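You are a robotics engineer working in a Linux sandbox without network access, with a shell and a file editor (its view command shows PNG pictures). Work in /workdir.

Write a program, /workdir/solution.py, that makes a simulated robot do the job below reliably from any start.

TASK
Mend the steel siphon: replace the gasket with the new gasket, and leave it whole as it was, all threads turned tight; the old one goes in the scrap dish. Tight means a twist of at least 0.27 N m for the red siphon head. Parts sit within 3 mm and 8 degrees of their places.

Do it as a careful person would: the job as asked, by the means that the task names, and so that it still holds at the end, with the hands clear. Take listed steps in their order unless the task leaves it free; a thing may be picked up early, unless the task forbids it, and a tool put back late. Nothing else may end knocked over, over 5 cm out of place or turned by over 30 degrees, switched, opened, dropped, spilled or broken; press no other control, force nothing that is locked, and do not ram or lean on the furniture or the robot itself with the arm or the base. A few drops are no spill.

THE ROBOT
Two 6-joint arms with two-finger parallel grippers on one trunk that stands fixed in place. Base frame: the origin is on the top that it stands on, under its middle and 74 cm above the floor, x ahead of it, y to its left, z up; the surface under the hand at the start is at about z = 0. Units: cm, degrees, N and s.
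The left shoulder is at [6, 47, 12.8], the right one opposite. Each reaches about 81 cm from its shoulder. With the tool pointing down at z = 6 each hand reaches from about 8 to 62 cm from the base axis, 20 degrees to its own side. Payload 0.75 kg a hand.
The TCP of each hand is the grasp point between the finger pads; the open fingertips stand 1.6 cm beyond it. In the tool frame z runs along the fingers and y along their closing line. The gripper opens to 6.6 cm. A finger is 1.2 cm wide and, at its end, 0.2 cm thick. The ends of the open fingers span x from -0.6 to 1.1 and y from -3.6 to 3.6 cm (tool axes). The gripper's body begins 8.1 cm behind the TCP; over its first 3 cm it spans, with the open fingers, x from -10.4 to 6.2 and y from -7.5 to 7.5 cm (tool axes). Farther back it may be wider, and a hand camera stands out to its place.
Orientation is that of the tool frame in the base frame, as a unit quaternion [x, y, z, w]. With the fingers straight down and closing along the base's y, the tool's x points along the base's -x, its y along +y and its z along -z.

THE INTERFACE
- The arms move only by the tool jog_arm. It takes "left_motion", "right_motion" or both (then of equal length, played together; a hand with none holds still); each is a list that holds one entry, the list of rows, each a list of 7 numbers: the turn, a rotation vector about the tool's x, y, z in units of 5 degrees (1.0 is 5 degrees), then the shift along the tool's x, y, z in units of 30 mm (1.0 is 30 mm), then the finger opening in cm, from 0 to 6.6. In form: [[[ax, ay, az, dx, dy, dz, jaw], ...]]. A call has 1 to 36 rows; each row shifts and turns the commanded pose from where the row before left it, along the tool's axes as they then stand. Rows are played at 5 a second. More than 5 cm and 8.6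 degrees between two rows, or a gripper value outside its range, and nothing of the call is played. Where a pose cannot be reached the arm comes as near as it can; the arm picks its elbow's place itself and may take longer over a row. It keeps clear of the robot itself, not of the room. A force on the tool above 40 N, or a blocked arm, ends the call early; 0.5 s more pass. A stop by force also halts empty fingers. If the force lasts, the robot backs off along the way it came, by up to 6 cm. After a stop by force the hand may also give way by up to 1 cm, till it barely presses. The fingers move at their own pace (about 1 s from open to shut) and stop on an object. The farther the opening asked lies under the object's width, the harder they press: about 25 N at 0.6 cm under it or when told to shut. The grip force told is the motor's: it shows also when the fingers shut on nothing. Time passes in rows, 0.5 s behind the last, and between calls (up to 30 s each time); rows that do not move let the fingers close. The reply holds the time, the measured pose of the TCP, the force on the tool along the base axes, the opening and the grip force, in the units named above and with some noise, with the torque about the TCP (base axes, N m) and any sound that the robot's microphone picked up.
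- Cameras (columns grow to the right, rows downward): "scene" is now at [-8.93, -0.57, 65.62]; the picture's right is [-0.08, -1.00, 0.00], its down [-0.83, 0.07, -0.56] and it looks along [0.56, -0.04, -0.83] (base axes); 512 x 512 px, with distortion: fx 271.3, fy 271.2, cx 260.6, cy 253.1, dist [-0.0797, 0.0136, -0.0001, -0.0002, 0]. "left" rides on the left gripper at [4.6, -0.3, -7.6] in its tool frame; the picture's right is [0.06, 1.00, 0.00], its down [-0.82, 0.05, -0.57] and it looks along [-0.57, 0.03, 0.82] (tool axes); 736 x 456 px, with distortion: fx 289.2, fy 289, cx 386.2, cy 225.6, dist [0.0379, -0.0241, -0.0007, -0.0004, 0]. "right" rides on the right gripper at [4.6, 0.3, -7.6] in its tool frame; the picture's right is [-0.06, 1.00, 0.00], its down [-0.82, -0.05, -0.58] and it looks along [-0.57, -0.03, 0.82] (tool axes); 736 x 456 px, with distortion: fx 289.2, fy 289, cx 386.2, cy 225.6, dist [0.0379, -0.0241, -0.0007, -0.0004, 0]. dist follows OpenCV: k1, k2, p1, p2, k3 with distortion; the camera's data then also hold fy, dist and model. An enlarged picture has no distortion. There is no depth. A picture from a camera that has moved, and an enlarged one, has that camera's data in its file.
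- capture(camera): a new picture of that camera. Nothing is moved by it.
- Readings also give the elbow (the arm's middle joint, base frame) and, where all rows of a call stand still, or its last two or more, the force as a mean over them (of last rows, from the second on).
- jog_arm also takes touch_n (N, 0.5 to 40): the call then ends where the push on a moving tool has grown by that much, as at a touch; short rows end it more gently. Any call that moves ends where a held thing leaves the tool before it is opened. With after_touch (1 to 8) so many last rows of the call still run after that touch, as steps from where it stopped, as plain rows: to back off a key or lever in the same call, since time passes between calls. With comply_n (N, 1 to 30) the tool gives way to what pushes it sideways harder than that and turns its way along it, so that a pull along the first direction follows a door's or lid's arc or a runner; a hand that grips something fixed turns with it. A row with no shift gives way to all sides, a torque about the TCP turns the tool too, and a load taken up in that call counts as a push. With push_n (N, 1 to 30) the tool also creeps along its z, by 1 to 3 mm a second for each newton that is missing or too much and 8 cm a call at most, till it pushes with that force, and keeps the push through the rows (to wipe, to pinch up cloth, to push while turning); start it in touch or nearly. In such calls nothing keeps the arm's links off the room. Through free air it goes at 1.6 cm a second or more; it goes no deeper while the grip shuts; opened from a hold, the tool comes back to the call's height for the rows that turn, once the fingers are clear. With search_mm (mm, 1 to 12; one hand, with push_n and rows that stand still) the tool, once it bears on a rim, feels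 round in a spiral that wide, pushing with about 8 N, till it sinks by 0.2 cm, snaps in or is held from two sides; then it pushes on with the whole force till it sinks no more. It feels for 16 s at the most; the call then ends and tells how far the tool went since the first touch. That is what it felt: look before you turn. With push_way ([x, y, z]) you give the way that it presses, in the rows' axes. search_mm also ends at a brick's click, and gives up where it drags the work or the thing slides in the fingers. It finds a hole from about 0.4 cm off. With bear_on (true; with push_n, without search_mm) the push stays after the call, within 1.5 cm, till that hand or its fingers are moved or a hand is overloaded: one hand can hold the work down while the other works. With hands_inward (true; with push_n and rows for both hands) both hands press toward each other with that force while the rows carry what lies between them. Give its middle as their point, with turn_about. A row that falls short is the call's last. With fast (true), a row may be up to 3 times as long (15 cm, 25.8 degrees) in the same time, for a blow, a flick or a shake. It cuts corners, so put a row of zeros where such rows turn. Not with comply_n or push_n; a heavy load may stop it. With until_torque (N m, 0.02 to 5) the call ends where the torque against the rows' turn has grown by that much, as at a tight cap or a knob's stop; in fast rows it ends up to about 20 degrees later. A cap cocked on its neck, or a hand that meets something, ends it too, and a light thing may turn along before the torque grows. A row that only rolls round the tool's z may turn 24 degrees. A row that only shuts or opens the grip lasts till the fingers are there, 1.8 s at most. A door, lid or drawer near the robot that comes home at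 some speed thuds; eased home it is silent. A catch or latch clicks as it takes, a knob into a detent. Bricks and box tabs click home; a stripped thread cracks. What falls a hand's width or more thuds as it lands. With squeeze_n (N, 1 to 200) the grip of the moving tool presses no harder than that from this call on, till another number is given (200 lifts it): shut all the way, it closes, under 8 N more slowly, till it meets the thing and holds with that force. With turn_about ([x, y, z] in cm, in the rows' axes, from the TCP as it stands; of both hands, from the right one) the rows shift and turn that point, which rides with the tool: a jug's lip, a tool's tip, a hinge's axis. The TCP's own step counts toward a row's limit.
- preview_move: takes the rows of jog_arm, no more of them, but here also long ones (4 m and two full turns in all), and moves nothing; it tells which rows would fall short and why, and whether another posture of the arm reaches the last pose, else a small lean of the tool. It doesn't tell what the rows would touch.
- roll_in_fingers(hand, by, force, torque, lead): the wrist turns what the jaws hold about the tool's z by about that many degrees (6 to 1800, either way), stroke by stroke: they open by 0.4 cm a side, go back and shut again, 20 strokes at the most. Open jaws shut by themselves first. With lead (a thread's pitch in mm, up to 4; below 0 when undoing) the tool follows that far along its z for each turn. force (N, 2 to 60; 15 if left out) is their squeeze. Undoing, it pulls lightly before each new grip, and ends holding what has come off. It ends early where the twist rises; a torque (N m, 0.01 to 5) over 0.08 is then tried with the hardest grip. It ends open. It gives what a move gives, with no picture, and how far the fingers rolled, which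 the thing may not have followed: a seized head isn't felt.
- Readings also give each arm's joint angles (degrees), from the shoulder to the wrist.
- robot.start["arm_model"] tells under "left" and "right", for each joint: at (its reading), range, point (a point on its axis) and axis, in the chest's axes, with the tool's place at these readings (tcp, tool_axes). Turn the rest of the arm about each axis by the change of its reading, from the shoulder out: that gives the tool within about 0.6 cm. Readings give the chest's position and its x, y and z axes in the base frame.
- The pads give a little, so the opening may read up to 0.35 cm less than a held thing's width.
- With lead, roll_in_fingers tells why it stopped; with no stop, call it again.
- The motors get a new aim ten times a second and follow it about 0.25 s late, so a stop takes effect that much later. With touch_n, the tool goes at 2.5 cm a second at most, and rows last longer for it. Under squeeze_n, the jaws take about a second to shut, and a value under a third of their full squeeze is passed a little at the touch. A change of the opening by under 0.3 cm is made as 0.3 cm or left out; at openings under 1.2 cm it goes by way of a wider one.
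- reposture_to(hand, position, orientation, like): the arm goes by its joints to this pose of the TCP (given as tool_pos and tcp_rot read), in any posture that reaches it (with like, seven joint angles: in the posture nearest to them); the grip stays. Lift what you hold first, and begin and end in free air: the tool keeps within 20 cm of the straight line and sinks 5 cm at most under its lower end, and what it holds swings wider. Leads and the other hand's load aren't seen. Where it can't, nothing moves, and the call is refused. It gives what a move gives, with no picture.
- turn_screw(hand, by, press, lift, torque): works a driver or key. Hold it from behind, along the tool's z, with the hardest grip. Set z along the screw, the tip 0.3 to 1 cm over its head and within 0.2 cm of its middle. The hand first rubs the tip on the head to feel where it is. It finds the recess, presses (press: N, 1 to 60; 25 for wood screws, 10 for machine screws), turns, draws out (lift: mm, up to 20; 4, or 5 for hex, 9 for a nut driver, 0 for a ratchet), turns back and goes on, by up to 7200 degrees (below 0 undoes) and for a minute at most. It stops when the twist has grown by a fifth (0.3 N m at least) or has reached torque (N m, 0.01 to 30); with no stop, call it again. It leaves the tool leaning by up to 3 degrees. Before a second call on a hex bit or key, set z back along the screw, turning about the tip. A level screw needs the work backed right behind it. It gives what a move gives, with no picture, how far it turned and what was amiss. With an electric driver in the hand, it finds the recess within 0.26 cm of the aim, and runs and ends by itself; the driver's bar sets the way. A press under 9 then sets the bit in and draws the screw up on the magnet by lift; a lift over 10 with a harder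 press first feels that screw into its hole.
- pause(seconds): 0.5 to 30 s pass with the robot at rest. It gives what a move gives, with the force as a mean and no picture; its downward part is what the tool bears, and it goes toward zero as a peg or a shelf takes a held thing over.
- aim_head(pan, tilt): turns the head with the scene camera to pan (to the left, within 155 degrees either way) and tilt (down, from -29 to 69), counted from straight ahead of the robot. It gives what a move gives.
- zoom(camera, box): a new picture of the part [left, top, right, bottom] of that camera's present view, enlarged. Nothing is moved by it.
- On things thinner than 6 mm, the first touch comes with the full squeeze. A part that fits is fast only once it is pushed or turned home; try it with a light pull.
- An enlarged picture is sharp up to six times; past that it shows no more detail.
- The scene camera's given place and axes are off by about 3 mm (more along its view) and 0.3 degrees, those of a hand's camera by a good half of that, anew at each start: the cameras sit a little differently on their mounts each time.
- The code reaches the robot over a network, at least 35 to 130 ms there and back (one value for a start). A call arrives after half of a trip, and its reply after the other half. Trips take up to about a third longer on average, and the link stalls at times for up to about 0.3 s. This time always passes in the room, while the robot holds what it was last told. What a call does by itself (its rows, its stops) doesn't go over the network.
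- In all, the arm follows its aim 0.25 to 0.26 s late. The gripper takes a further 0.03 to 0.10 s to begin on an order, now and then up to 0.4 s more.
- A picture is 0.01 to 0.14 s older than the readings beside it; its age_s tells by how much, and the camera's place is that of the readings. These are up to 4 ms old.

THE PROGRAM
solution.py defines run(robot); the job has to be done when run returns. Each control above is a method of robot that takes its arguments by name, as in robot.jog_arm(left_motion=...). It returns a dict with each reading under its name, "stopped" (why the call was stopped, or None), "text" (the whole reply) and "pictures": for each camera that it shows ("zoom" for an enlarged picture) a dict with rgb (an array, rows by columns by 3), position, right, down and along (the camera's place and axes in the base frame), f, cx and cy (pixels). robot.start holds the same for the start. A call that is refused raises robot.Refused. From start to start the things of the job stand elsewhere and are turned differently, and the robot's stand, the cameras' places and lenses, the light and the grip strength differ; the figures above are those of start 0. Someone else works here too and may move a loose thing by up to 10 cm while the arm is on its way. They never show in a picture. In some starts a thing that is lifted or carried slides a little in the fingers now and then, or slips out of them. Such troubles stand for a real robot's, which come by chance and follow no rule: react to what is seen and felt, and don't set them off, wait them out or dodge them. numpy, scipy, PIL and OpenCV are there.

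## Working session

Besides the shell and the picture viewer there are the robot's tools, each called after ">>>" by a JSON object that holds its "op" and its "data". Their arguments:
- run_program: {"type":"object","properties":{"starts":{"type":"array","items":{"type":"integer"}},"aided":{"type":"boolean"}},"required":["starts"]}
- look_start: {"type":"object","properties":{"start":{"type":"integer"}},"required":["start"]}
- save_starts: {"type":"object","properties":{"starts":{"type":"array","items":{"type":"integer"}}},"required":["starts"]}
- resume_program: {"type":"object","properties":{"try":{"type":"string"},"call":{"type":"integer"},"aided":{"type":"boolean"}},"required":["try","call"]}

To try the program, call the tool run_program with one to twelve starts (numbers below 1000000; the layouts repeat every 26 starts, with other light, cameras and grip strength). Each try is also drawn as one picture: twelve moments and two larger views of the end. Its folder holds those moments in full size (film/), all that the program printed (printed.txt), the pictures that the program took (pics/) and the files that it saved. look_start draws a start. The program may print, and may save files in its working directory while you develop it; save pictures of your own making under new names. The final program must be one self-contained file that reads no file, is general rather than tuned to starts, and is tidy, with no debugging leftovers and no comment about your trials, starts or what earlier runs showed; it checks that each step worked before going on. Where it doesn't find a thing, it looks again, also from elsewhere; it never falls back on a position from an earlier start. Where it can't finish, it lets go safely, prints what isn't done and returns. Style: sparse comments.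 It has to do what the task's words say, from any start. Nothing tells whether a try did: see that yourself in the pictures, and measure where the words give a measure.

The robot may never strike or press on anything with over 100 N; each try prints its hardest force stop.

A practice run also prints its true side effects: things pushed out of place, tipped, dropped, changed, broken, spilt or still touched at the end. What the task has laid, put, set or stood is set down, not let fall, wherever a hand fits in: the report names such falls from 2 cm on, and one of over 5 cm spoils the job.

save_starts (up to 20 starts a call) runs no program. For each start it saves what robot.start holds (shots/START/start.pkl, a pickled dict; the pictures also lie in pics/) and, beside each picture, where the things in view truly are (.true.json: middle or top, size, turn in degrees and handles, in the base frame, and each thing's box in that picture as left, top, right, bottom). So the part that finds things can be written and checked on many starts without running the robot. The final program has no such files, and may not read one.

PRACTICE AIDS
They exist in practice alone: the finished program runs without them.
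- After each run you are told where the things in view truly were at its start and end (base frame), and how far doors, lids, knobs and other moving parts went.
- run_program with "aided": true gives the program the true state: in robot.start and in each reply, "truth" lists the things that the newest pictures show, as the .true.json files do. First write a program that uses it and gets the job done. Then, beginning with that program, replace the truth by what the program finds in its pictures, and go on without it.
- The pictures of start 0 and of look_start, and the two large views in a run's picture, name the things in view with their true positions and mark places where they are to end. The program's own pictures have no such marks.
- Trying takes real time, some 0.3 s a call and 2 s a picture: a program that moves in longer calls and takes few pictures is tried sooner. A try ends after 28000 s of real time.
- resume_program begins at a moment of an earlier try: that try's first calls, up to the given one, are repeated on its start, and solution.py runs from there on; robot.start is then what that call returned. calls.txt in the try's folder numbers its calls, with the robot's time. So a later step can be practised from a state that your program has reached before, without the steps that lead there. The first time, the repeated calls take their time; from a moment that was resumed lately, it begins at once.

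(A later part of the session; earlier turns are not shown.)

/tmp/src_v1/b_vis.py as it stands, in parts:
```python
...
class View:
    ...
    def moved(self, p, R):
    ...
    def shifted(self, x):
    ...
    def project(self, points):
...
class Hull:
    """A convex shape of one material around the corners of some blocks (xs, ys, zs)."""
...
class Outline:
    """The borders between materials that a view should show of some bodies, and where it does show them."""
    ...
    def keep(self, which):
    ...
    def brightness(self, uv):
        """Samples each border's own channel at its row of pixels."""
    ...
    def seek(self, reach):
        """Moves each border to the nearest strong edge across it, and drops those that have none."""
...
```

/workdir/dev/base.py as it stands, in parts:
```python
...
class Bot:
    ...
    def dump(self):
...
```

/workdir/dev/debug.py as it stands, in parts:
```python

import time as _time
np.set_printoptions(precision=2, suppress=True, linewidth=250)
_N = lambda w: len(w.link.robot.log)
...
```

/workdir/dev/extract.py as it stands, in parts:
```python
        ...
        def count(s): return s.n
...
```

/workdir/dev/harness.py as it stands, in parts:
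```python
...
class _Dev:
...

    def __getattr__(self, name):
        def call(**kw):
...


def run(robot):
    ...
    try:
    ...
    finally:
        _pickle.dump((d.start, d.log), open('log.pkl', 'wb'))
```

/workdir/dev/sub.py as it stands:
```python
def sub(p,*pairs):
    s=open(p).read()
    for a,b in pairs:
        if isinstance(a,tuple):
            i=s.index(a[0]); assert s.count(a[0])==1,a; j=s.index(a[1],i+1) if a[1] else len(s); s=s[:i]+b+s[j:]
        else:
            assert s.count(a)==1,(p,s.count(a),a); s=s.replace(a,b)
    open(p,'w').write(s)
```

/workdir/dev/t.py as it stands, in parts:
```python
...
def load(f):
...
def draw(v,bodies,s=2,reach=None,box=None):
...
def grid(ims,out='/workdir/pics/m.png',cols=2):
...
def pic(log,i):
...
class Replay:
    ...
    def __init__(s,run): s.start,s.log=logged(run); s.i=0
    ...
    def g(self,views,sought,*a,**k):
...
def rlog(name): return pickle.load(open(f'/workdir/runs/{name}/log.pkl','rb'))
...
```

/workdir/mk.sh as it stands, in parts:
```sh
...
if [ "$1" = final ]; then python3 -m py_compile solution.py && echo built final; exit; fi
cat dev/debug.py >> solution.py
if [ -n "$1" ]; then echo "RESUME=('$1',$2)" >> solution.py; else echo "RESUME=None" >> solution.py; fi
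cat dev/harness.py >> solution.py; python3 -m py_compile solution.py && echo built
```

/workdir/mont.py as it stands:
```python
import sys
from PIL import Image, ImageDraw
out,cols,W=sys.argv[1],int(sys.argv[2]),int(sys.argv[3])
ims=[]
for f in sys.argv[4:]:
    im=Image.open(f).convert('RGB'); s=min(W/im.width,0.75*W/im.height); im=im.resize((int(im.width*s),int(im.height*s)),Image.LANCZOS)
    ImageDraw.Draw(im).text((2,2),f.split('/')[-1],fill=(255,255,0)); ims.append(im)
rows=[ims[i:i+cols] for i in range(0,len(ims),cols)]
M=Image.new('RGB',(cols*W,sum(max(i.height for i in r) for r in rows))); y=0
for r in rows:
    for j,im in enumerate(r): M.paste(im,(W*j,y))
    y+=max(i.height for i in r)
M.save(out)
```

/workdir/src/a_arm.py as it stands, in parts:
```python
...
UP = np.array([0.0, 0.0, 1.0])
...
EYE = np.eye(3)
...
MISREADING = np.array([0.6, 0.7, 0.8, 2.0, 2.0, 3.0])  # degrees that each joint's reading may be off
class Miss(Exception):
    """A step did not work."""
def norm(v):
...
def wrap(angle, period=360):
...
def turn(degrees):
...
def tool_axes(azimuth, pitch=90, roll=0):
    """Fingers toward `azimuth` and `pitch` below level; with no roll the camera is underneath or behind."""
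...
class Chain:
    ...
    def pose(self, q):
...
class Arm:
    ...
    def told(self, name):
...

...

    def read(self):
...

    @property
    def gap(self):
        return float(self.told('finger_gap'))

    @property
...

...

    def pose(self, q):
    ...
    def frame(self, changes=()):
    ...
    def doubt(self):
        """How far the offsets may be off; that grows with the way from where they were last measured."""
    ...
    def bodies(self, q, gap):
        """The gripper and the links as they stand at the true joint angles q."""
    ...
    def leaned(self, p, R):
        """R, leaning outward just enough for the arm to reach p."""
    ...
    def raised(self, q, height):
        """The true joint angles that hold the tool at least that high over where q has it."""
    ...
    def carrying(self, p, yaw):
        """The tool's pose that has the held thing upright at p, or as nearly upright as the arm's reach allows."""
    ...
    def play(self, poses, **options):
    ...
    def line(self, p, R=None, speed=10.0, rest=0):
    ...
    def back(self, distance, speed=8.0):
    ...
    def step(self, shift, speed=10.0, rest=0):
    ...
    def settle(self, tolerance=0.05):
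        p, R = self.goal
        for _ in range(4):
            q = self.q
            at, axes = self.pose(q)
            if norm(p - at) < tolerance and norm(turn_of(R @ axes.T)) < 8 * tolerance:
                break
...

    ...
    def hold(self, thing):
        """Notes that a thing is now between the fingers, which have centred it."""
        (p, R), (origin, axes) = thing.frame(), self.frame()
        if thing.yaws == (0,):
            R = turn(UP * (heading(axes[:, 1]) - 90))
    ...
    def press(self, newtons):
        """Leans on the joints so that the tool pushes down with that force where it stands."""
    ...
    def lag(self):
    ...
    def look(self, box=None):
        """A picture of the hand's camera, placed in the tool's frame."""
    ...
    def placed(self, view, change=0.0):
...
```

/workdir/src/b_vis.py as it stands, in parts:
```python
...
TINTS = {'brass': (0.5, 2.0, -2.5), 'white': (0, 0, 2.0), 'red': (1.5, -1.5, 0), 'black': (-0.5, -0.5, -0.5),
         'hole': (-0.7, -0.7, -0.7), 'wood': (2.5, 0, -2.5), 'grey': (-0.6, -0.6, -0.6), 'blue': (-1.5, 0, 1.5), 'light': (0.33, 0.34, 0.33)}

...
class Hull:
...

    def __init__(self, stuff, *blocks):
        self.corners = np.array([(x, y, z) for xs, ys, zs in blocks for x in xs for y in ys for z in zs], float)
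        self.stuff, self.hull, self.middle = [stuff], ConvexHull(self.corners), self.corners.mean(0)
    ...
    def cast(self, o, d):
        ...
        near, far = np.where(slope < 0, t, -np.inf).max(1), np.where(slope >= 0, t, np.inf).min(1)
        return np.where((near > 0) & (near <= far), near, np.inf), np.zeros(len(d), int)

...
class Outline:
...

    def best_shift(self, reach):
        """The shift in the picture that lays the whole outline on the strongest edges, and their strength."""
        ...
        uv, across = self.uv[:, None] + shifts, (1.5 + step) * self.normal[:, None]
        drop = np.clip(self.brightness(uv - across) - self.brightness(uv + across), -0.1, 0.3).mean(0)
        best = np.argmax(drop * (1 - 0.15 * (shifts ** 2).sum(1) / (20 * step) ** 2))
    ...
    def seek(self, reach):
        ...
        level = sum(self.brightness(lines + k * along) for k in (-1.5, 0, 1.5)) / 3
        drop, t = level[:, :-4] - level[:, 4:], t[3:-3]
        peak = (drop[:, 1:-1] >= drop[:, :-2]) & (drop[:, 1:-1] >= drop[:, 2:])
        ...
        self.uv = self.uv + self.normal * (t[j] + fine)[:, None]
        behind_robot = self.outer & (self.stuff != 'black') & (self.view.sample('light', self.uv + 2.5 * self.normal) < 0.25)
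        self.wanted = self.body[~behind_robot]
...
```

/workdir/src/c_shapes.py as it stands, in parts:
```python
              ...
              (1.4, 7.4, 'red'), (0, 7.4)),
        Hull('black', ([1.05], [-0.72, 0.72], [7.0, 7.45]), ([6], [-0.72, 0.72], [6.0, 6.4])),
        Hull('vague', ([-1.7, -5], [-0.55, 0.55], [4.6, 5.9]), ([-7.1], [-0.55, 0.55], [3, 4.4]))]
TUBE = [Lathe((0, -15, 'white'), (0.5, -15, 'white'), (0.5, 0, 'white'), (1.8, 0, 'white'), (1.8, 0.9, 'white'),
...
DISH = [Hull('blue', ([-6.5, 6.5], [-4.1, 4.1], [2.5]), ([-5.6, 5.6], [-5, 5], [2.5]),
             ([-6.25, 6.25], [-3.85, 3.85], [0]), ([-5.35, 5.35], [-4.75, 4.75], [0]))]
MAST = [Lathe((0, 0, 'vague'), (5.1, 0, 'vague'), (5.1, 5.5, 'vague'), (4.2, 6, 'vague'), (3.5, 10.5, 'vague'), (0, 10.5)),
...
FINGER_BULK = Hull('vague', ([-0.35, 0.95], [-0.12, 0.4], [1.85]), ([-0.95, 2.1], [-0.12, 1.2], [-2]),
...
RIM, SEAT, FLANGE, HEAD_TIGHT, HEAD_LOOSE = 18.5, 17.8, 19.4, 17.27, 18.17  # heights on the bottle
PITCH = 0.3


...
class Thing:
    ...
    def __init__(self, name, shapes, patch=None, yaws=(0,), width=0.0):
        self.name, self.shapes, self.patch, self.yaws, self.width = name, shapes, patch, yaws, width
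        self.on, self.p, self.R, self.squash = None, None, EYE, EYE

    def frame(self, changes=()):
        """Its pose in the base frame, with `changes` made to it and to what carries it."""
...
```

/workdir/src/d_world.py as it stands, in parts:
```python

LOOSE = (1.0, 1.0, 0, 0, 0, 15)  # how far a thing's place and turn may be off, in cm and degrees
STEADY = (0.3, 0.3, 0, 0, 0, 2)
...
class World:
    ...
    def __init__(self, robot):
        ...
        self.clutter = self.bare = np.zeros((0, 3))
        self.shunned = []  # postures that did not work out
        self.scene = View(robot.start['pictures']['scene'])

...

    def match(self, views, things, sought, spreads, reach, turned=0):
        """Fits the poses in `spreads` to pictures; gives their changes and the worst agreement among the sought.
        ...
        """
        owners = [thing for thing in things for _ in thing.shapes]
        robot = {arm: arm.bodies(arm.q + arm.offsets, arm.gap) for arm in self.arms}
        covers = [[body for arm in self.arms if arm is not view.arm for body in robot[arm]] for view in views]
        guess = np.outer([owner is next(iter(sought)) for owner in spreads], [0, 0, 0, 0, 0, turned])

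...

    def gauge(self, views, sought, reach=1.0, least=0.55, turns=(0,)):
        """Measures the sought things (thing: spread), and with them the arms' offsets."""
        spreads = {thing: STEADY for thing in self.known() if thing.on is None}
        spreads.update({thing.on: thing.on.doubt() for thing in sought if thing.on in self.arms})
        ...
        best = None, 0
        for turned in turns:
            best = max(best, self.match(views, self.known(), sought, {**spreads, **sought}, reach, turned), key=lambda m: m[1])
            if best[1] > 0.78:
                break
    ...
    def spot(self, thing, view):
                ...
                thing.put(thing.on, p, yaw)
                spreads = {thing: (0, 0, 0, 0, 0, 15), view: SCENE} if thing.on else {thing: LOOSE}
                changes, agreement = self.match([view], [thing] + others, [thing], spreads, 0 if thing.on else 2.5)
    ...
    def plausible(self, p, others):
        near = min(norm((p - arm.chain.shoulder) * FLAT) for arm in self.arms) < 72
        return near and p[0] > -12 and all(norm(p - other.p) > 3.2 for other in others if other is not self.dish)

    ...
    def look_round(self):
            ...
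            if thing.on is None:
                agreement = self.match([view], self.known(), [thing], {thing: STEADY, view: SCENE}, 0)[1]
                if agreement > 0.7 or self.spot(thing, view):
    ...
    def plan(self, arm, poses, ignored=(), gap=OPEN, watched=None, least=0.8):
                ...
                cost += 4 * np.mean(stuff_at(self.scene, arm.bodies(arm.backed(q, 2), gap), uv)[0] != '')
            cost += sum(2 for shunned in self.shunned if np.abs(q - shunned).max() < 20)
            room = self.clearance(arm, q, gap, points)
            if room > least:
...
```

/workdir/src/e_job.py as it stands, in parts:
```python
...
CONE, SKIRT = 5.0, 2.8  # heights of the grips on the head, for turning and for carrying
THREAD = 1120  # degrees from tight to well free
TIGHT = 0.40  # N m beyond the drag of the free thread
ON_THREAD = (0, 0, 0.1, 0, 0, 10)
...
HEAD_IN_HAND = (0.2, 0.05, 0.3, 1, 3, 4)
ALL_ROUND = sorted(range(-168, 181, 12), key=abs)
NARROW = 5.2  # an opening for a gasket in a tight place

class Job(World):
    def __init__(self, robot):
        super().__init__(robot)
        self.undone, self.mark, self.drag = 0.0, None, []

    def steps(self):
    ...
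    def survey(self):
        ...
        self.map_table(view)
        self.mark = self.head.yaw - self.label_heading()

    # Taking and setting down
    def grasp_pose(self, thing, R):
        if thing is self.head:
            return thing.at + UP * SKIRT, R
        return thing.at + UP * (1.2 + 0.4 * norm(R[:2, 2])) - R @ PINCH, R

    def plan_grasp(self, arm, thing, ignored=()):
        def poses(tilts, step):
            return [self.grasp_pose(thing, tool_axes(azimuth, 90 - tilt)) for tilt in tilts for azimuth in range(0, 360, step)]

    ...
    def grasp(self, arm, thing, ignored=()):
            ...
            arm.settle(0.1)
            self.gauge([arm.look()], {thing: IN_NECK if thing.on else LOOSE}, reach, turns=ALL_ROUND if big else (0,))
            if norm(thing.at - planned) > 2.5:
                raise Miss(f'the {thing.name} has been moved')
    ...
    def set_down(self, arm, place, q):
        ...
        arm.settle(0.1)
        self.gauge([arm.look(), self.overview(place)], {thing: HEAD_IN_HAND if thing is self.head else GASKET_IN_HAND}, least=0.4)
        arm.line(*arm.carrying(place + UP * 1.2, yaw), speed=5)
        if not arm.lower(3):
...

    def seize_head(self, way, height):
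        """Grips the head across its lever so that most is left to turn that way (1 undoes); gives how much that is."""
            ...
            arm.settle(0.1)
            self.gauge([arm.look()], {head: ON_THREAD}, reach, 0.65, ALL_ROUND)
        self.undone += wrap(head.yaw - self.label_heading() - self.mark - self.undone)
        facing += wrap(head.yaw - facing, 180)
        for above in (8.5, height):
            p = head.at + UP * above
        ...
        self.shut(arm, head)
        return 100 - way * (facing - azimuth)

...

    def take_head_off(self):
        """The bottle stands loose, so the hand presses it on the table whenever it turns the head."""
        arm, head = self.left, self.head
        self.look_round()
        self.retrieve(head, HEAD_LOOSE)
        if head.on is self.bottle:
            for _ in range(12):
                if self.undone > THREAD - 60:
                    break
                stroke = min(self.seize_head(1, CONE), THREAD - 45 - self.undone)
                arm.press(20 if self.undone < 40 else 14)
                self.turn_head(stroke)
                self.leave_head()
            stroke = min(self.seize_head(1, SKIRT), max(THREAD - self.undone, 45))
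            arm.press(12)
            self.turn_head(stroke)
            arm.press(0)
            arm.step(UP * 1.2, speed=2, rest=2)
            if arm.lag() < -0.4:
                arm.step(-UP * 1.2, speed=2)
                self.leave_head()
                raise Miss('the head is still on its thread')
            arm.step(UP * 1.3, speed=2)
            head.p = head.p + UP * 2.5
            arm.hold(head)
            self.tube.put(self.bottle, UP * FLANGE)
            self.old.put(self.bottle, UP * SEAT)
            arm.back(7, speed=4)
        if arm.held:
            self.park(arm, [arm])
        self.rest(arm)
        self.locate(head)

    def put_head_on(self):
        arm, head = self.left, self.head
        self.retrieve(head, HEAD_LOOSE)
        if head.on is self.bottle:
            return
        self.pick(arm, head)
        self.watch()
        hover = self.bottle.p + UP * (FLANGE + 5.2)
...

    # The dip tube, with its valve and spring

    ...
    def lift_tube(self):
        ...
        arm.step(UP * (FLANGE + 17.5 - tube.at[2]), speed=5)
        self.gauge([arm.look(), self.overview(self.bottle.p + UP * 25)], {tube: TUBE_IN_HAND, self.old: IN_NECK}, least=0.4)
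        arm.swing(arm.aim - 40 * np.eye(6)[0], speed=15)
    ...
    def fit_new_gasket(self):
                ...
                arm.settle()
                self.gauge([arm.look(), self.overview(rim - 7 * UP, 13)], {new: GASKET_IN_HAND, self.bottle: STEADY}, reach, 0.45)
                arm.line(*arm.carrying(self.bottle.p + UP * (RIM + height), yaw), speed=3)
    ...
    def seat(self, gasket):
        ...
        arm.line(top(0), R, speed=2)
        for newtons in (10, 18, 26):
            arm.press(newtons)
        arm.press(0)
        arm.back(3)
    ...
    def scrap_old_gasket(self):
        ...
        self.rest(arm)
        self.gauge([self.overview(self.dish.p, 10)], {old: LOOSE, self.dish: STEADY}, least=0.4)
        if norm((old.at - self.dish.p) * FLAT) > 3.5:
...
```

```bash
cd /workdir; cat /tmp/ex1.txt /tmp/ex2.txt; cp -r src /tmp/src029; python3 - <<'EOF'
exec(open('dev/sub.py').read())
sub('src/b_vis.py',
 ("""         'hole': (-0.7, -0.7, -0.7), 'wood': (2.5, 0, -2.5), 'grey': (-0.6, -0.6, -0.6), 'blue': (-1.5, 0, 1.5), 'light': (0.33, 0.34, 0.33)}""",
  """         'hole': (-0.7, -0.7, -0.7), 'wood': (2.5, 0, -2.5), 'blue': (-1.5, 0, 1.5), 'grey': (-0.6, -0.6, -0.6),
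         'light': (0.33, 0.34, 0.33)}"""),
 ('''    def __init__(self, stuff, *blocks):
        self.corners''','''    def __init__(self, stuff, *blocks, hollow=False):
        self.hollow = hollow
        self.corners'''),
 ("np.where((near > 0) & (near <= far), near, np.inf)","np.where((near > 0) & (near <= far), far if self.hollow else near, np.inf)"),
 ('''        drop = np.clip(self.brightness(uv - across) - self.brightness(uv + across), -0.1, 0.3).mean(0)''',
  '''        drop = np.clip(self.contrast(self.brightness(uv - across), self.brightness(uv + across)), -0.1, 0.3).mean(0)'''),
 ('''    def best_shift(self, reach):''','''    def contrast(self, inside, outside):
        """Grey may be lighter than what lies behind it, or darker."""
        return np.where((self.stuff == 'grey')[:, None], abs(inside - outside), inside - outside)

    def best_shift(self, reach):'''),
 ("drop, t = level[:, :-4] - level[:, 4:], t[3:-3]","drop, t = self.contrast(level[:, :-4], level[:, 4:]), t[3:-3]"),
 ("self.outer & (self.stuff != 'black') & (","self.outer & ~np.isin(self.stuff, ('black', 'grey')) & ("),
)
sub('src/c_shapes.py',
 ("Hull('black', ([1.05]","Hull('grey', ([1.05]"),
 ("""        Hull('vague', ([-1.7, -5], [-0.55, 0.55], [4.6, 5.9]), ([-7.1], [-0.55, 0.55], [3, 4.4]))]""",
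  """        Hull('steel', ([-1.7, -4.6], [-0.55, 0.55], [5.1, 5.5]), ([-1.7, -4.6], [-0.22, 0.22], [4.75, 5.85])),
        Hull('vague', ([-4.6], [-0.6, 0.6], [4.5, 5.9]), ([-5.8], [-0.6, 0.6], [5.6]), ([-7.1], [-0.6, 0.6], [3, 4.4]))]"""),
 ("([-5.35, 5.35], [-4.75, 4.75], [0]))]","([-5.35, 5.35], [-4.75, 4.75], [0]), hollow=True)]"),
 ('''        self.on, self.p, self.R, self.squash = None, None, EYE, EYE
''','''        self.on, self.p, self.R, self.squash = None, None, EYE, EYE
        self.round = len(yaws) == 1
'''),
 ('''    @property
    def at(self):
        return self.frame()[0]
''','''    def play(self, distance):
        """How far its place and turn on the table may be off, in cm and degrees."""
        return distance, distance, 0, 0, 0, 0 if self.round else 15 * distance

    @property
    def at(self):
        return self.frame()[0]
'''))
sub('src/a_arm.py',("if thing.yaws == (0,):","if thing.round:"))
sub('src/d_world.py',
 (("LOOSE = (1.0","SCENE ="),"LOOSE, STEADY = 1.0, 0.3  # how far a thing on the table may be from where it was seen\n"),
 (("    def match(","        owners ="),'''    def match(self, views, things, sought, spreads, reach, guess=np.zeros(6)):
        """Fits the poses in `spreads` to pictures; gives their changes and the worst agreement among the sought.

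        The search begins with the first sought thing shifted and turned by `guess`.
        """
'''),
 ("[0, 0, 0, 0, 0, turned])","guess)"),
 ("least=0.55, turns=(0,)):","least=0.55, guesses=(np.zeros(6),)):"),
 ("spreads = {thing: STEADY for thing in self.known() if thing.on is None}","spreads = {thing: thing.play(STEADY) for thing in self.known() if thing.on is None}"),
 (("        for turned in turns:","            if best[1] > 0.78"),'''        for guess in guesses:
            match = self.match(views, self.known(), sought, {**spreads, **sought}, reach, guess)
            if best[0] is None or match[1] > best[1] + 0.03:
                best = match
'''),
 ("else {thing: LOOSE}","else {thing: thing.play(LOOSE)}"),
 ("{thing: STEADY, view: SCENE}","{thing: thing.play(STEADY), view: SCENE}"),
 ("        self.shunned = []  # postures that did not work out\n",""),
 ("            cost += sum(2 for shunned in self.shunned if np.abs(q - shunned).max() < 20)\n",""),
 ("        return near and p[0] > -12 and all(","        bare = not np.any(np.linalg.norm(self.clutter - p, axis=1) < 2)\n        return near and bare and p[0] > -12 and all("),
)
EOF
cat > dev/g.py <<'EOF'
"""offline gauge tests: G(name) -> records; job_at(name, rec) -> job, views, sought"""
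exec(open('/workdir/dev/t.py').read())
_cache={}
def G(name):
    if name not in _cache:
        _cache.clear(); _cache[name]=(pickle.load(open(f'/workdir/runs/{name}/gauges.pkl','rb')),*rlog(name))
    return _cache[name][0]
def job_at(name,r):
    G(name); _,st,log=_cache[name]
    class Rb: start=st; Refused=KeyError
    j=Job(Rb()); j.link.state.update(r['state']); by={t.name:t for t in j.things}; by.update({a.side:a for a in j.arms}); by[None]=None
    for t in j.things:
        on,t.p,t.R,t.squash=r['things'][t.name]; t.on=by[on]
    for a,s in zip(j.arms,r['arms']):
        a.offsets,a.q,a.gauged_at,h,a.aim,cp,cR=s; a.held=by[h]; a.camera=a.camera.moved(cp,cR)
    views=[]
    for n,p,R,q,side,gap in r['views']:
        v=pic(log,n).moved(p,R)
        if side: v.arm,v.q,v.cover=by[side],q,(copy(v),fingers(gap,FINGER_BULK))
        views.append(v)
    return j,views,{by[k]:s for k,s in r['sought'].items()}
def spreads_of(j,views,sought):
    sp={t:t.play(STEADY) for t in j.known() if t.on is None}
    sp.update({t.on:t.on.doubt() for t in sought if t.on in j.arms})
    for v in views: sp[v.arm or v]=v.arm.doubt() if v.arm else SCENE
    return {**sp,**sought}
def overlay(j,views,ch,s=1):
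    ims=[]
    for v in views:
        pl=v.arm.placed(v,ch.get(v.arm,0)) if v.arm else v.shifted(ch[v])
        b=[x for t in j.known() for x in t.bodies(ch)]+[x for a in j.arms if a is not v.arm for x in a.bodies(a.q+a.offsets,a.gap)]
        ims.append(draw(pl,b,s,3))
    return ims
EOF
cat > /tmp/t1.py <<'EOF'
exec(open('/workdir/dev/g.py').read())
ims=[]
for name in sys.argv[1:]:
    for r in G(name):
        if list(r['sought'])==['head'] and r['things']['head'][0]=='bottle' and r['n']<260:
            j,views,sought=job_at(name,r); sp=spreads_of(j,views,sought); reach=r['args'][0][0]
            res=[j.match(views,j.known(),sought,sp,reach,np.eye(6)[5]*a) for a in (0,12,180,90)]
            print(name,r['n'],r['ok'],[f"{a:.2f}/{c[j.head][5]:.0f}" for c,a in res],flush=True)
            if len(ims)<4 and not r['ok']: ims+=overlay(j,views,max(res,key=lambda m:m[1])[0])
if ims: grid(ims)
EOF
export OMP_NUM_THREADS=1; time python3 /tmp/t1.py 029_start4 029_start19 029_start23 029_start6
```

```text
029_start19 91 91 7
029_start4 89 89 7
029_start23 710 710 49
029_start17 670 670 47
029_start6 820 820 54
029_start15 653 653 47
029_start4 21 True ['0.94/1', '0.92/1', '0.66/178', '0.60/87']
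029_start4 25 True ['0.94/0', '0.56/6', '0.60/175', '0.56/90']
029_start4 46 False ['0.85/-10', '0.53/15', '0.59/181', '0.53/94']
029_start4 57 False ['0.54/0', '0.51/14', '0.53/181', '0.51/95']
029_start4 66 True ['0.53/-0', '0.51/14', '0.59/182', '0.48/95']
029_start4 72 False ['0.59/-2', '0.54/11', '0.90/182', '0.49/86']
029_start4 82 False ['0.61/-2', '0.55/7', '0.90/183', '0.51/87']
029_start19 19 True ['0.88/1', '0.84/2', '0.61/178', '0.69/95']
029_start19 27 True ['0.88/-0', '0.91/0', '0.55/185', '0.53/89']
029_start19 48 False ['0.80/-1', '0.80/-1', '0.59/176', '0.51/96']
029_start19 57 False ['0.84/-2', '0.84/-2', '0.61/175', '0.49/96']
029_start19 66 True ['0.84/-2', '0.86/-2', '0.59/176', '0.45/90']
029_start19 71 False ['0.86/12', '0.86/12', '0.53/184', '0.41/95']
029_start19 84 False ['0.86/12', '0.84/12', '0.52/180', '0.40/92']
029_start23 17 True ['0.91/-3', '0.55/4', '0.61/180', '0.49/90']
029_start23 21 True ['0.92/-0', '0.71/0', '0.53/175', '0.50/92']
029_start23 41 False ['0.53/4', '0.42/13', '0.54/179', '0.48/93']
029_start23 50 True ['0.55/3', '0.55/3', '0.56/180', '0.47/93']
029_start23 58 True ['0.55/-1', '0.51/12', '0.81/183', '0.43/87']
029_start23 75 True ['0.91/1', '0.91/1', '0.56/185', '0.40/81']
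029_start23 93 True ['0.86/-0', '0.49/3', '0.58/176', '0.44/89']
029_start23 112 True ['0.91/-1', '0.91/-1', '0.61/183', '0.45/88']
029_start23 130 False ['0.83/0', '0.77/1', '0.57/176', '0.44/92']
029_start23 140 True ['0.86/0', '0.86/0', '0.56/176', '0.41/92']
029_start23 145 True ['0.84/-1', '0.44/16', '0.56/183', '0.49/90']
029_start23 165 True ['0.93/-1', '0.91/-1', '0.59/182', '0.46/88']
029_start23 181 True ['0.91/-0', '0.51/6', '0.58/183', '0.51/94']
029_start6 19 True ['0.94/-2', '0.97/-2', '0.59/180', '0.52/96']
029_start6 27 True ['0.95/-0', '0.95/0', '0.58/184', '0.55/94']
029_start6 48 True ['0.84/-2', '0.84/-2', '0.64/177', '0.45/77']
029_start6 69 True ['0.89/-1', '0.85/-1', '0.62/180', '0.58/94']
029_start6 89 True ['0.80/-2', '0.80/-2', '0.62/177', '0.42/96']
029_start6 110 True ['0.84/0', '0.88/0', '0.62/182', '0.59/97']
029_start6 127 True ['0.83/-1', '0.83/-1', '0.64/177', '0.46/97']
029_start6 143 True ['0.53/9', '0.55/15', '0.44/180', '0.55/89']
029_start6 151 True ['0.80/2', '0.75/2', '0.63/180', '0.31/79']
029_start6 170 True ['0.61/4', '0.59/4', '0.85/182', '0.47/78']
029_start6 191 True ['0.80/-2', '0.80/-2', '0.65/177', '0.44/94']
029_start6 211 True ['0.91/0', '0.93/1', '0.61/182', '0.59/99']
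029_start6 232 True ['0.88/-1', '0.91/-1', '0.59/183', '0.55/96']
real	1m12.411s
user	0m49.230s
sys	0m0.407s
```

View /workdir/pics/m.png

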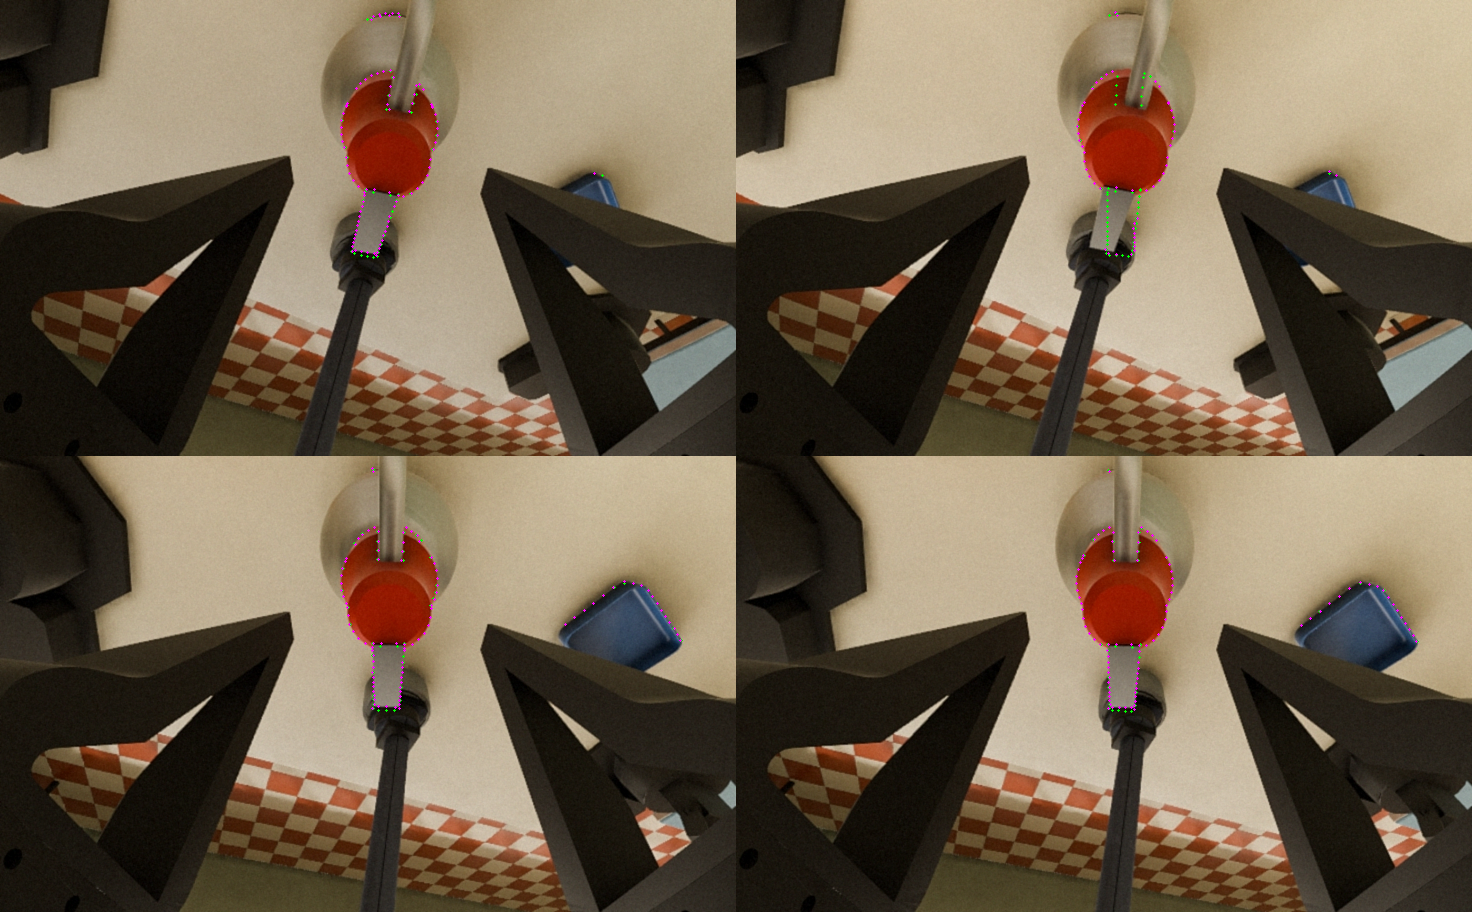

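```bash
cd /workdir; cat > /tmp/t2.py <<'EOF'
exec(open('/workdir/dev/g.py').read())
from scipy.optimize import least_squares
cases=[]
for name in ('029_start12','029_start17','029_start23'):
    for k,r in enumerate(G(name)):
        if 'head' in r['sought'] and r['ok'] and (k%3==0 or r['things']['head'][0]=='left'):
            j,views,sought=job_at(name,r); sp=spreads_of(j,views,sought)
            ch,a=j.match(views,j.known(),sought,sp,r['args'][0][0] if r['args'][0] else 1.0)
            if a>0.7:
                for v in views:
                    pl=v.arm.placed(v,ch.get(v.arm,0)) if v.arm else v.shifted(ch[v])
                    b=j.head.bodies(ch)+[x for t in j.known() if t is not j.head for x in t.bodies(ch)]+[x for a_ in j.arms if a_ is not v.arm for x in a_.bodies(a_.q+a_.offsets,a_.gap)]
                    o=Outline(pl,b).seek(6); o.keep(np.isin(o.body,(1,2))); cases.append((pl,b,o))
print(len(cases))
def warp(o,x):
    L=o.local.copy(); lv=o.body==1; sp=o.body==2
    t=(L[:,0]-1.05)/4.95; top=np.clip((L[:,2]-(7-t))/0.42,0,1)
    L[lv,0]+=(x[0]*(1-t)+x[1]*t)[lv]; L[lv,1]*=1+x[2]; L[lv,2]+=((x[3]*(1-t)+x[4]*t)*top+(x[5]*(1-t)+x[6]*t)*(1-top))[lv]
    L[sp,1]*=1+x[7]; L[sp,2]+=x[8]+x[9]*(L[sp,2]-5.3)
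    return L
def res(x):
    out=[0.5*x*10]
    for pl,b,o in cases:
        if len(o.body):
            W=warp(o,x)@b[0][2].T+b[0][1]; out.append(((pl.project(W)-o.uv)*o.normal).sum(1))
    return np.concatenate(out)
s=least_squares(res,np.zeros(10),loss='cauchy'); print(s.x.round(3),np.median(abs(res(0*s.x))),np.median(abs(s.fun)))
EOF
export OMP_NUM_THREADS=1; cat /tmp/ex1.txt /tmp/ex2.txt | wc -l; time python3 /tmp/t2.py
```

```text
8
57
[ 0.12 -0.06 -0.02  0.1  -0.2   0.02 -0.08 -0.05 -0.05 -0.18] 0.5067723169562521 0.36448462979515356
real	0m30.790s
user	0m29.801s
sys	0m0.907s
```

```bash
cd /workdir; python3 - <<'EOF'
exec(open('dev/sub.py').read())
sub('src/c_shapes.py',
 ("([1.05], [-0.72, 0.72], [7.0, 7.45]), ([6], [-0.72, 0.72], [6.0, 6.4])","([1.17], [-0.7, 0.7], [7.0, 7.55]), ([5.94], [-0.7, 0.7], [5.9, 6.22])"),
 ("([-1.7, -4.6], [-0.55, 0.55], [5.1, 5.5]), ([-1.7, -4.6], [-0.22, 0.22], [4.75, 5.85])","([-1.7, -4.6], [-0.52, 0.52], [5.07, 5.43]), ([-1.7, -4.6], [-0.2, 0.2], [4.78, 5.72])"),
 ("PITCH = 0.3\n","PITCH, THREAD = 0.3, 1080  # cm a turn, and degrees from tight to free\n"))
sub('src/a_arm.py',
 ('''        for _ in range(4):
            q = self.q
            at, axes = self.pose(q)
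''','''        for corrections in range(4):
            q = self.q
            at, axes = self.pose(q)
            if norm(p - at) > (1.2 if corrections else 2.5):
                self.aim = q
                self.back(4)
                raise Miss(f'the {self.side} hand is held up')
'''))
sub('src/e_job.py',
 ("THREAD = 1120  # degrees from tight to well free\n",""),
 ("ALL_ROUND = sorted(range(-168, 181, 12), key=abs)\n",
  "ALL_ROUND = np.outer(sorted(range(-168, 181, 12), key=abs), np.eye(6)[5])\nSLID = np.outer([0, 0.4, 0.8, -0.4, 1.3, -0.8], np.eye(6)[2])\n"),
 ('''        self.undone, self.mark, self.drag = 0.0, None, []
''','''        self.undone, self.drag = 0.0, []
        self.mark = self.first_mark = None  # how the tight head is turned against the bottle's label
'''),
 ("        self.mark = self.head.yaw - self.label_heading()\n","        self.mark = self.first_mark = self.head.yaw - self.label_heading()\n"),
 ('''        if thing is self.head:
            return self.plan(arm, [self.grasp_pose(thing, tool_axes(thing.yaw + side)) for side in (0, 180)], ignored)
''','''        if thing is self.head:
            # One way round lets the wrist set the head on the bottle as it stood.
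            side = 180 * (abs(wrap(self.first_mark + self.label_heading() - arm.azimuth(self.bottle.p))) > 90)
            with suppress(Miss):
                return self.plan(arm, [self.grasp_pose(thing, tool_axes(thing.yaw + side))], ignored)
            return self.plan(arm, [self.grasp_pose(thing, tool_axes(thing.yaw + side + 180))], ignored)
'''),
 ("            self.gauge([arm.look()], {thing: IN_NECK if thing.on else LOOSE}, reach, turns=ALL_ROUND if big else (0,))\n",
  """            if big:
                self.gauge([arm.look()], {thing: thing.play(LOOSE)}, reach, 0.7, ALL_ROUND)
            else:
                self.gauge([arm.look()], {thing: IN_NECK if thing.on else thing.play(LOOSE)}, reach)
"""),
 ("        self.gauge([arm.look(), self.overview(place)], {thing: HEAD_IN_HAND if thing is self.head else GASKET_IN_HAND}, least=0.4)\n",
  "        self.gauge([arm.look(), self.overview(place)], {thing: HEAD_IN_HAND if thing is self.head else GASKET_IN_HAND}, 1, 0.4, SLID)\n"),
 ("{head: ON_THREAD}, reach, 0.65, ALL_ROUND)","{head: ON_THREAD}, reach, 0.7, ALL_ROUND)"),
 (("    def take_head_off(self):","    # The dip tube, with"),'''    def take_head_off(self):
        """The bottle stands loose, so the hand presses it on the table whenever it turns the head."""
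        arm, head = self.left, self.head
        self.look_round()
        self.retrieve(head, HEAD_LOOSE)
        if head.on is self.bottle:
            for _ in range(12):
                if self.undone > THREAD + 10:
                    break
                stroke = min(self.seize_head(1, CONE), THREAD + 25 - self.undone)
                arm.press(20 if self.undone < 40 else 14)
                self.turn_head(stroke)
                self.leave_head()
            self.turn_head(min(self.seize_head(1, SKIRT), 25))
            start = arm.at[2]
            arm.step(UP * 1.2, speed=2, rest=2)
            if arm.at[2] < start + 0.6:
                arm.step(-UP * 1.2, speed=2)
                self.leave_head()
                raise Miss('the head is still on its thread')
            arm.step(UP * 1.3, speed=2)
            head.p = head.p + UP * (arm.at[2] - start)
            arm.hold(head)
            if self.tube.p is None:
                self.tube.put(self.bottle, UP * FLANGE)
                self.old.put(self.bottle, UP * SEAT)
            arm.back(7, speed=4)
        if arm.held:
            self.park(arm, [arm])
        self.rest(arm)
        self.locate(head)

    def put_head_on(self):
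        """The thread takes where the head is set down, so it is set down turned as it stood when tight."""
        arm, head = self.left, self.head
        self.retrieve(head, HEAD_LOOSE)
        if head.on is self.bottle:
            self.mark, self.undone = head.yaw - self.label_heading(), THREAD
            return
        self.pick(arm, head)
        self.watch()
        hover, label = self.bottle.p + UP * (FLANGE + 5.2), self.label_heading()
        ways = {'ignored': (self.bottle, self.tube, self.new), 'gap': arm.gap, 'watched': hover - 2 * UP}
        try:
            q = self.plan_carry(arm, hover, [self.first_mark + label], **ways)
        except Miss:
            q = self.plan_carry(arm, hover, **ways)
        yaw = self.yaw_at(arm, q)
        self.travel(arm, arm.raised(q, FLANGE + 9))
        for height in (FLANGE + 5.2, FLANGE + 2.0, FLANGE + 1.3):
            arm.settle()
            views = [arm.look(), self.closeup(self.right, hover - 2 * UP, 7), self.overview(hover - 2 * UP, 9)]
            self.gauge(views, {head: HEAD_IN_HAND, self.tube: IN_NECK}, 1.2, 0.5, SLID)
            arm.line(*arm.carrying(self.bottle.p + UP * height, yaw), speed=3)
        arm.settle()
        arm.line(*arm.carrying(self.bottle.p + UP * HEAD_LOOSE, yaw), speed=2, rest=2)
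        if arm.lag() < 1.2:
            arm.press(9)
        if arm.lag() > 0.6:
            arm.press(0)
            arm.back(7, speed=4)
            raise Miss('the head did not go over the dip tube')
        self.mark, self.undone, arm.held = yaw - label, THREAD, None
        head.put(self.bottle, UP * HEAD_LOOSE, yaw)
        self.turn_head(-100 - (arm.aim + arm.offsets)[5])
        self.leave_head()

    def tighten(self):
        arm = self.left
        self.rest(self.right)
        self.look_round()
        for _ in range(12):
            stroke = self.seize_head(-1, CONE)
            arm.press(20 if self.undone < stroke + 40 else 14)
            twist = 0.0
            while stroke > 1 and twist < TIGHT:
                degrees = min(stroke, 4 if twist > 0.12 else np.clip(self.undone - 35, 6, 65))
                self.turn_head(-degrees)
                stroke -= degrees
                if self.undone > 60 or not self.drag:
                    self.drag.append(arm.twist())
                twist = arm.twist() - np.median(self.drag)
            self.leave_head()
            if twist >= TIGHT:
                break
        else:
            raise Miss('the head did not come tight')
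        self.gauge_head(-1)
        if self.undone > 100:
            self.take_head_off()
            self.put_head_on()
            raise Miss('the head jammed on its thread and was put on anew')
        if self.undone > 12 and not self.retightened:
            self.retightened = True
            raise Miss('the head is short of its tight place')
        self.rest(arm)

'''),
 (("    def seize_head(self","        facing += wrap"),'''    def gauge_head(self, way):
        """Measures from above how far the head is undone; gives the hand's heading that leaves most to turn that way."""
        arm, head = self.left, self.head
        head.p = UP * np.clip(HEAD_TIGHT + PITCH * self.undone / 360, HEAD_TIGHT, HEAD_LOOSE)
        azimuth = arm.azimuth(head.at)
        for reach in (4, 1.5) if arm.doubt()[0] > 0.2 * MISREADING[0] else (1.5,):
            facing = azimuth + way * (wrap(way * (head.yaw - azimuth) + 35, 180) - 35)
            p = head.at + UP * 11.5
            self.travel(arm, self.plan(arm, [(p, arm.leaned(p, tool_axes(facing)))]))
            arm.settle(0.1)
            self.gauge([arm.look()], {head: ON_THREAD}, reach, 0.7, ALL_ROUND)
        self.undone += wrap(head.yaw - self.label_heading() - self.mark - self.undone)
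        return facing + wrap(head.yaw - facing, 180)

    def seize_head(self, way, height):
        """Grips the head across its lever for turning it that way (1 undoes); gives how far the wrist can then turn."""
        arm, head = self.left, self.head
        facing = self.gauge_head(way)
'''),
 ("        facing += wrap(head.yaw - facing, 180)\n",""),
 ("return 100 - way * (facing - azimuth)","return 100 - way * wrap(facing - arm.azimuth(head.at))"),
 ("self.undone, self.drag = 0.0, []","self.undone, self.drag, self.retightened = 0.0, [], False"),
 ("{tube: TUBE_IN_HAND, self.old: IN_NECK}, least=0.4)","{tube: TUBE_IN_HAND, self.old: IN_NECK}, least=0.4)"),
 ("{new: GASKET_IN_HAND, self.bottle: STEADY}","{new: GASKET_IN_HAND, self.bottle: self.bottle.play(STEADY)}"),
 ('''        for newtons in (10, 18, 26):
            arm.press(newtons)
''','''        for newtons in range(10, 27, 4):
            arm.press(newtons)
            if norm(arm.told('ft_force')) > 29:
                break
'''),
 ("{old: LOOSE, self.dish: STEADY}, least=0.4)","{old: old.play(LOOSE), self.dish: self.dish.play(STEADY)}, least=0.5)"),
)
sub('dev/debug.py',
 ("import time as _time\n","import time as _time, builtins as _b\n_out = open('debug.txt', 'w')\n_say = lambda *a, **k: _b.print(*a, **k, file=_out, flush=True)\n\n\ndef print(*a):\n    _say(*a)\n    _b.print(*a)\n\n\n"))
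s=open('dev/debug.py').read(); i=s.index('np.set_printoptions'); s=s[:i]+s[i:].replace('print(','_say('); open('dev/debug.py','w').write(s)
sub('dev/harness.py',("    def __getattr__","    def count(self):\n        return len(self.log)\n\n    def __getattr__"),
 ("        _pickle.dump((d.start","        _pickle.dump(_GAUGES, open('gauges.pkl', 'wb'))\n        _pickle.dump((d.start"))
sub('mk.sh',("cat dev/debug.py >>","cat dev/debug.py dev/record.py >>"))
EOF
cat > /tmp/t3.py <<'EOF'
exec(open('/workdir/dev/g.py').read())
ims=[]
for name in sys.argv[1:]:
    out=[]
    for r in G(name):
        if 'head' in r['sought'] and r['things']['head'][0]=='bottle': continue
        j,views,sought=job_at(name,r)
        for t in sought:
            if t.round and t.on is None: sought[t]=sought[t][:5]+(0,)
        sp=spreads_of(j,views,sought); reach=r['args'][0][0] if r['args'][0] else 1.0
        c,a=j.match(views,j.known(),sought,sp,reach); s=f"{r['n']}{'' if r['ok'] else '!'}:{'+'.join(t.name[:3]+('@'+t.on.side[0] if t.on in j.arms else '') for t in sought)} {a:.2f}"
        if a<0.6 and list(sought)[0].on in j.arms: s+=str([round(float(j.match(views,j.known(),sought,sp,reach,g)[1]),2) for g in SLID[1:4]])
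        out.append(s)
        if a<0.6 and len(ims)<6: ims+=[cv2.resize(i,None,fx=456/i.shape[0],fy=456/i.shape[0]) for i in overlay(j,views,c)][:2]
    print(name,' | '.join(out),flush=True)
if ims: grid(ims,cols=3)
EOF
export OMP_NUM_THREADS=1; ./mk.sh; (python3 /tmp/t3.py 029_start1 029_start12 029_start23 > /tmp/o1.txt 2>&1 &); python3 /tmp/t3.py 029_start15 029_start17 029_start6; cat /tmp/o1.txt
```

```text
built
029_start15 208!:hea@l 0.40[0.29, 0.32, 0.46] | 221:hea@l 0.42[0.26, 0.34, 0.42] | 245:dip 0.76 | 248:dip 0.77 | 256:dip@r+old 0.75 | 264:old 0.82 | 268:old 0.68 | 285:old@l 0.82 | 305:new 0.78 | 307:new 0.84 | 319:new@l+bot 0.69 | 326:new@l+bot 0.78 | 339:new 0.83 | 354:new 0.88 | 365:dip@r+new 0.66 | 372:dip@r+new 0.72 | 379:dip@r+new 0.72 | 383:dip@r+new 0.71 | 390:dip@r+new 0.74 | 406:dip 0.76 | 415:hea 0.98 | 419:hea 0.96 | 434:hea@l+dip 0.82 | 442:hea@l+dip 0.83 | 450:hea@l+dip 0.90 | 600:old 0.73 | 602:old 0.78 | 611:old@r 0.77 | 629!:old+scr 0.86
029_start17 180:hea@l 0.90 | 204:dip 1.00 | 206:dip 0.80 | 215:dip@r+old 0.64 | 226:old 0.75 | 232:old 0.72 | 251:old@l 0.71 | 272!:new 0.00 | 286:new 0.83 | 290:new 0.84 | 305:new@l+bot 0.66 | 312:new@l+bot 0.81 | 327:new 0.84 | 345:new 0.84 | 360:new 0.86 | 371:dip@r+new 0.66 | 374:dip@r+new 0.66 | 381:dip@r+new 0.62 | 388:dip@r+new 0.62 | 401:dip 0.93 | 409:hea 0.95 | 411:hea 0.96 | 428:hea@l+dip 0.88 | 436:hea@l+dip 0.89 | 444:hea@l+dip 0.92
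029_start6 252:hea@l 0.82 | 279:dip 0.76 | 283:dip 0.79 | 293:dip@r+old 0.73 | 304:old 0.71 | 310:old 0.73 | 342:old@l 0.79 | 361:new 0.88 | 364:new 0.73 | 380:new@l+bot 0.90 | 387:new@l+bot 0.82 | 404:new 0.84 | 419:new 0.83 | 430:dip@r+new 0.72 | 437:dip@r+new 0.67 | 452:dip 0.74 | 461:hea 0.98 | 466:hea 0.94 | 487:hea@l+dip 0.80 | 495:hea@l+dip 0.82 | 503:hea@l+dip 0.90 | 527:hea@l+dip 0.81 | 535:hea@l+dip 0.82 | 542:hea@l+dip 0.89 | 762:old 0.94 | 768:old 0.74 | 782:old@r 0.85 | 798!:old+scr 0.78 | 804!:old+scr 0.76 | 810!:old+scr 0.78 | 816!:old+scr 0.78
029_start1 189:hea@l 0.91 | 214:dip 0.75 | 217:dip 0.70 | 227:dip@r+old 0.74 | 237:old 0.83 | 239:old 0.80 | 269:old@l 0.83 | 292:new 0.88 | 294:new 0.86 | 310:new@l+bot 0.73 | 317:new@l+bot 0.73 | 330:new 0.84 | 345:new 0.89 | 356:dip@r+new 0.67 | 363:dip@r+new 0.72 | 378:dip 0.78 | 388:hea 0.98 | 393:hea 0.99 | 414:hea@l+dip 0.79 | 422:hea@l+dip 0.82 | 430:hea@l+dip 0.85 | 664:old 0.81 | 666:old 0.83 | 677:old@r 0.77 | 691!:old+scr 0.87 | 697!:old+scr 0.87 | 703!:old+scr 0.85 | 709!:old+scr 0.87
029_start12 178:hea@l 0.91 | 202:dip 0.88 | 206:dip 0.74 | 213:dip@r+old 0.77 | 222:old 0.77 | 225:old 0.80 | 254:old@l 0.86 | 273:new 0.69 | 279:new 0.79 | 293:new@l+bot 0.79 | 300:new@l+bot 0.74 | 314:new 0.83 | 329:new 0.83 | 340:dip@r+new 0.72 | 347:dip@r+new 0.77 | 353:dip@r+new 0.74 | 368:dip 0.79 | 378:hea 0.95 | 382:hea 0.96 | 403:hea@l+dip 0.86 | 411:hea@l+dip 0.82 | 419:hea@l+dip 0.91 | 685:old 0.78 | 691:old 0.72 | 707:old@r 0.75 | 722!:old+scr 0.84 | 728!:old+scr 0.82 | 734!:old+scr 0.83 | 740!:old+scr 0.84
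029_start23 205:hea@l 0.85 | 230:dip 0.81 | 234:dip 0.73 | 244:dip@r+old 0.69 | 255:old 0.73 | 257:old 0.71 | 279:old@l 0.75 | 302:new 0.84 | 308:new 0.83 | 324:new@l+bot 0.73 | 331:new@l+bot 0.85 | 348:new 0.81 | 365:new 0.83 | 379:new 0.86 | 390:dip@r+new 0.69 | 397:dip@r+new 0.66 | 403:dip@r+new 0.66 | 418:dip 0.85 | 426:hea 0.94 | 428:hea 0.96 | 449:hea@l+dip 0.88 | 456:hea@l+dip 0.85 | 464:hea@l+dip 0.86
```

```bash
cd /workdir; python3 mont.py pics/m.png 1 1200 runs/029_start15/g0208FAIL.jpg runs/029_start15/g0221.jpg runs/029_start17/g0272FAIL.jpg; grep -n "^272" -B3 -A6 runs/029_start17/printed.txt | cut -c1-150
```

```text
44-251 gauge 0.71 bottle[.11 -.14 0 0 0 .01] left[.05 .02 .05 .12 .22 -.02] old[.03 .02 .11 -.04 5.09 0]
45-262 STEP fitting the new gasket 407 21:38:45
46-263 plan left [16.98 20.86  2.47] [ 60.  -5. 140.  19.  35. 120.] tilt 15 0.4s
47:272 gaugeFAIL 0.0 bottle[-.17 .26 0 0 0 .03] new[0 0 0 0 0 0] left[-.16 .09 -.43 -.53 .76 .47]
48-While fitting the new gasket: the new gasket did not show as expected.
49-278 STEP fitting the new gasket 442 21:40:12
50-279 plan left [24.35 22.09  2.5 ] [ 54.   5. 127.   0.  49.  99.] tilt 0 0.4s
51-286 gauge 0.83 bottle[0 0 0 0 0 0] new[.16 -.19 0 0 0 1.74] left[.06 -.32 .28 -1.01 -.88 2.42]
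52-290 gauge 0.84 bottle[0 0 0 0 0 0] new[-.05 .04 0 0 0 .27] left[0 -.01 -.02 -.02 0 -.01]
53-295 shut new gasket 3.18 14.6 err [.01 -.03 0] [-.09 -.04 .01]
```

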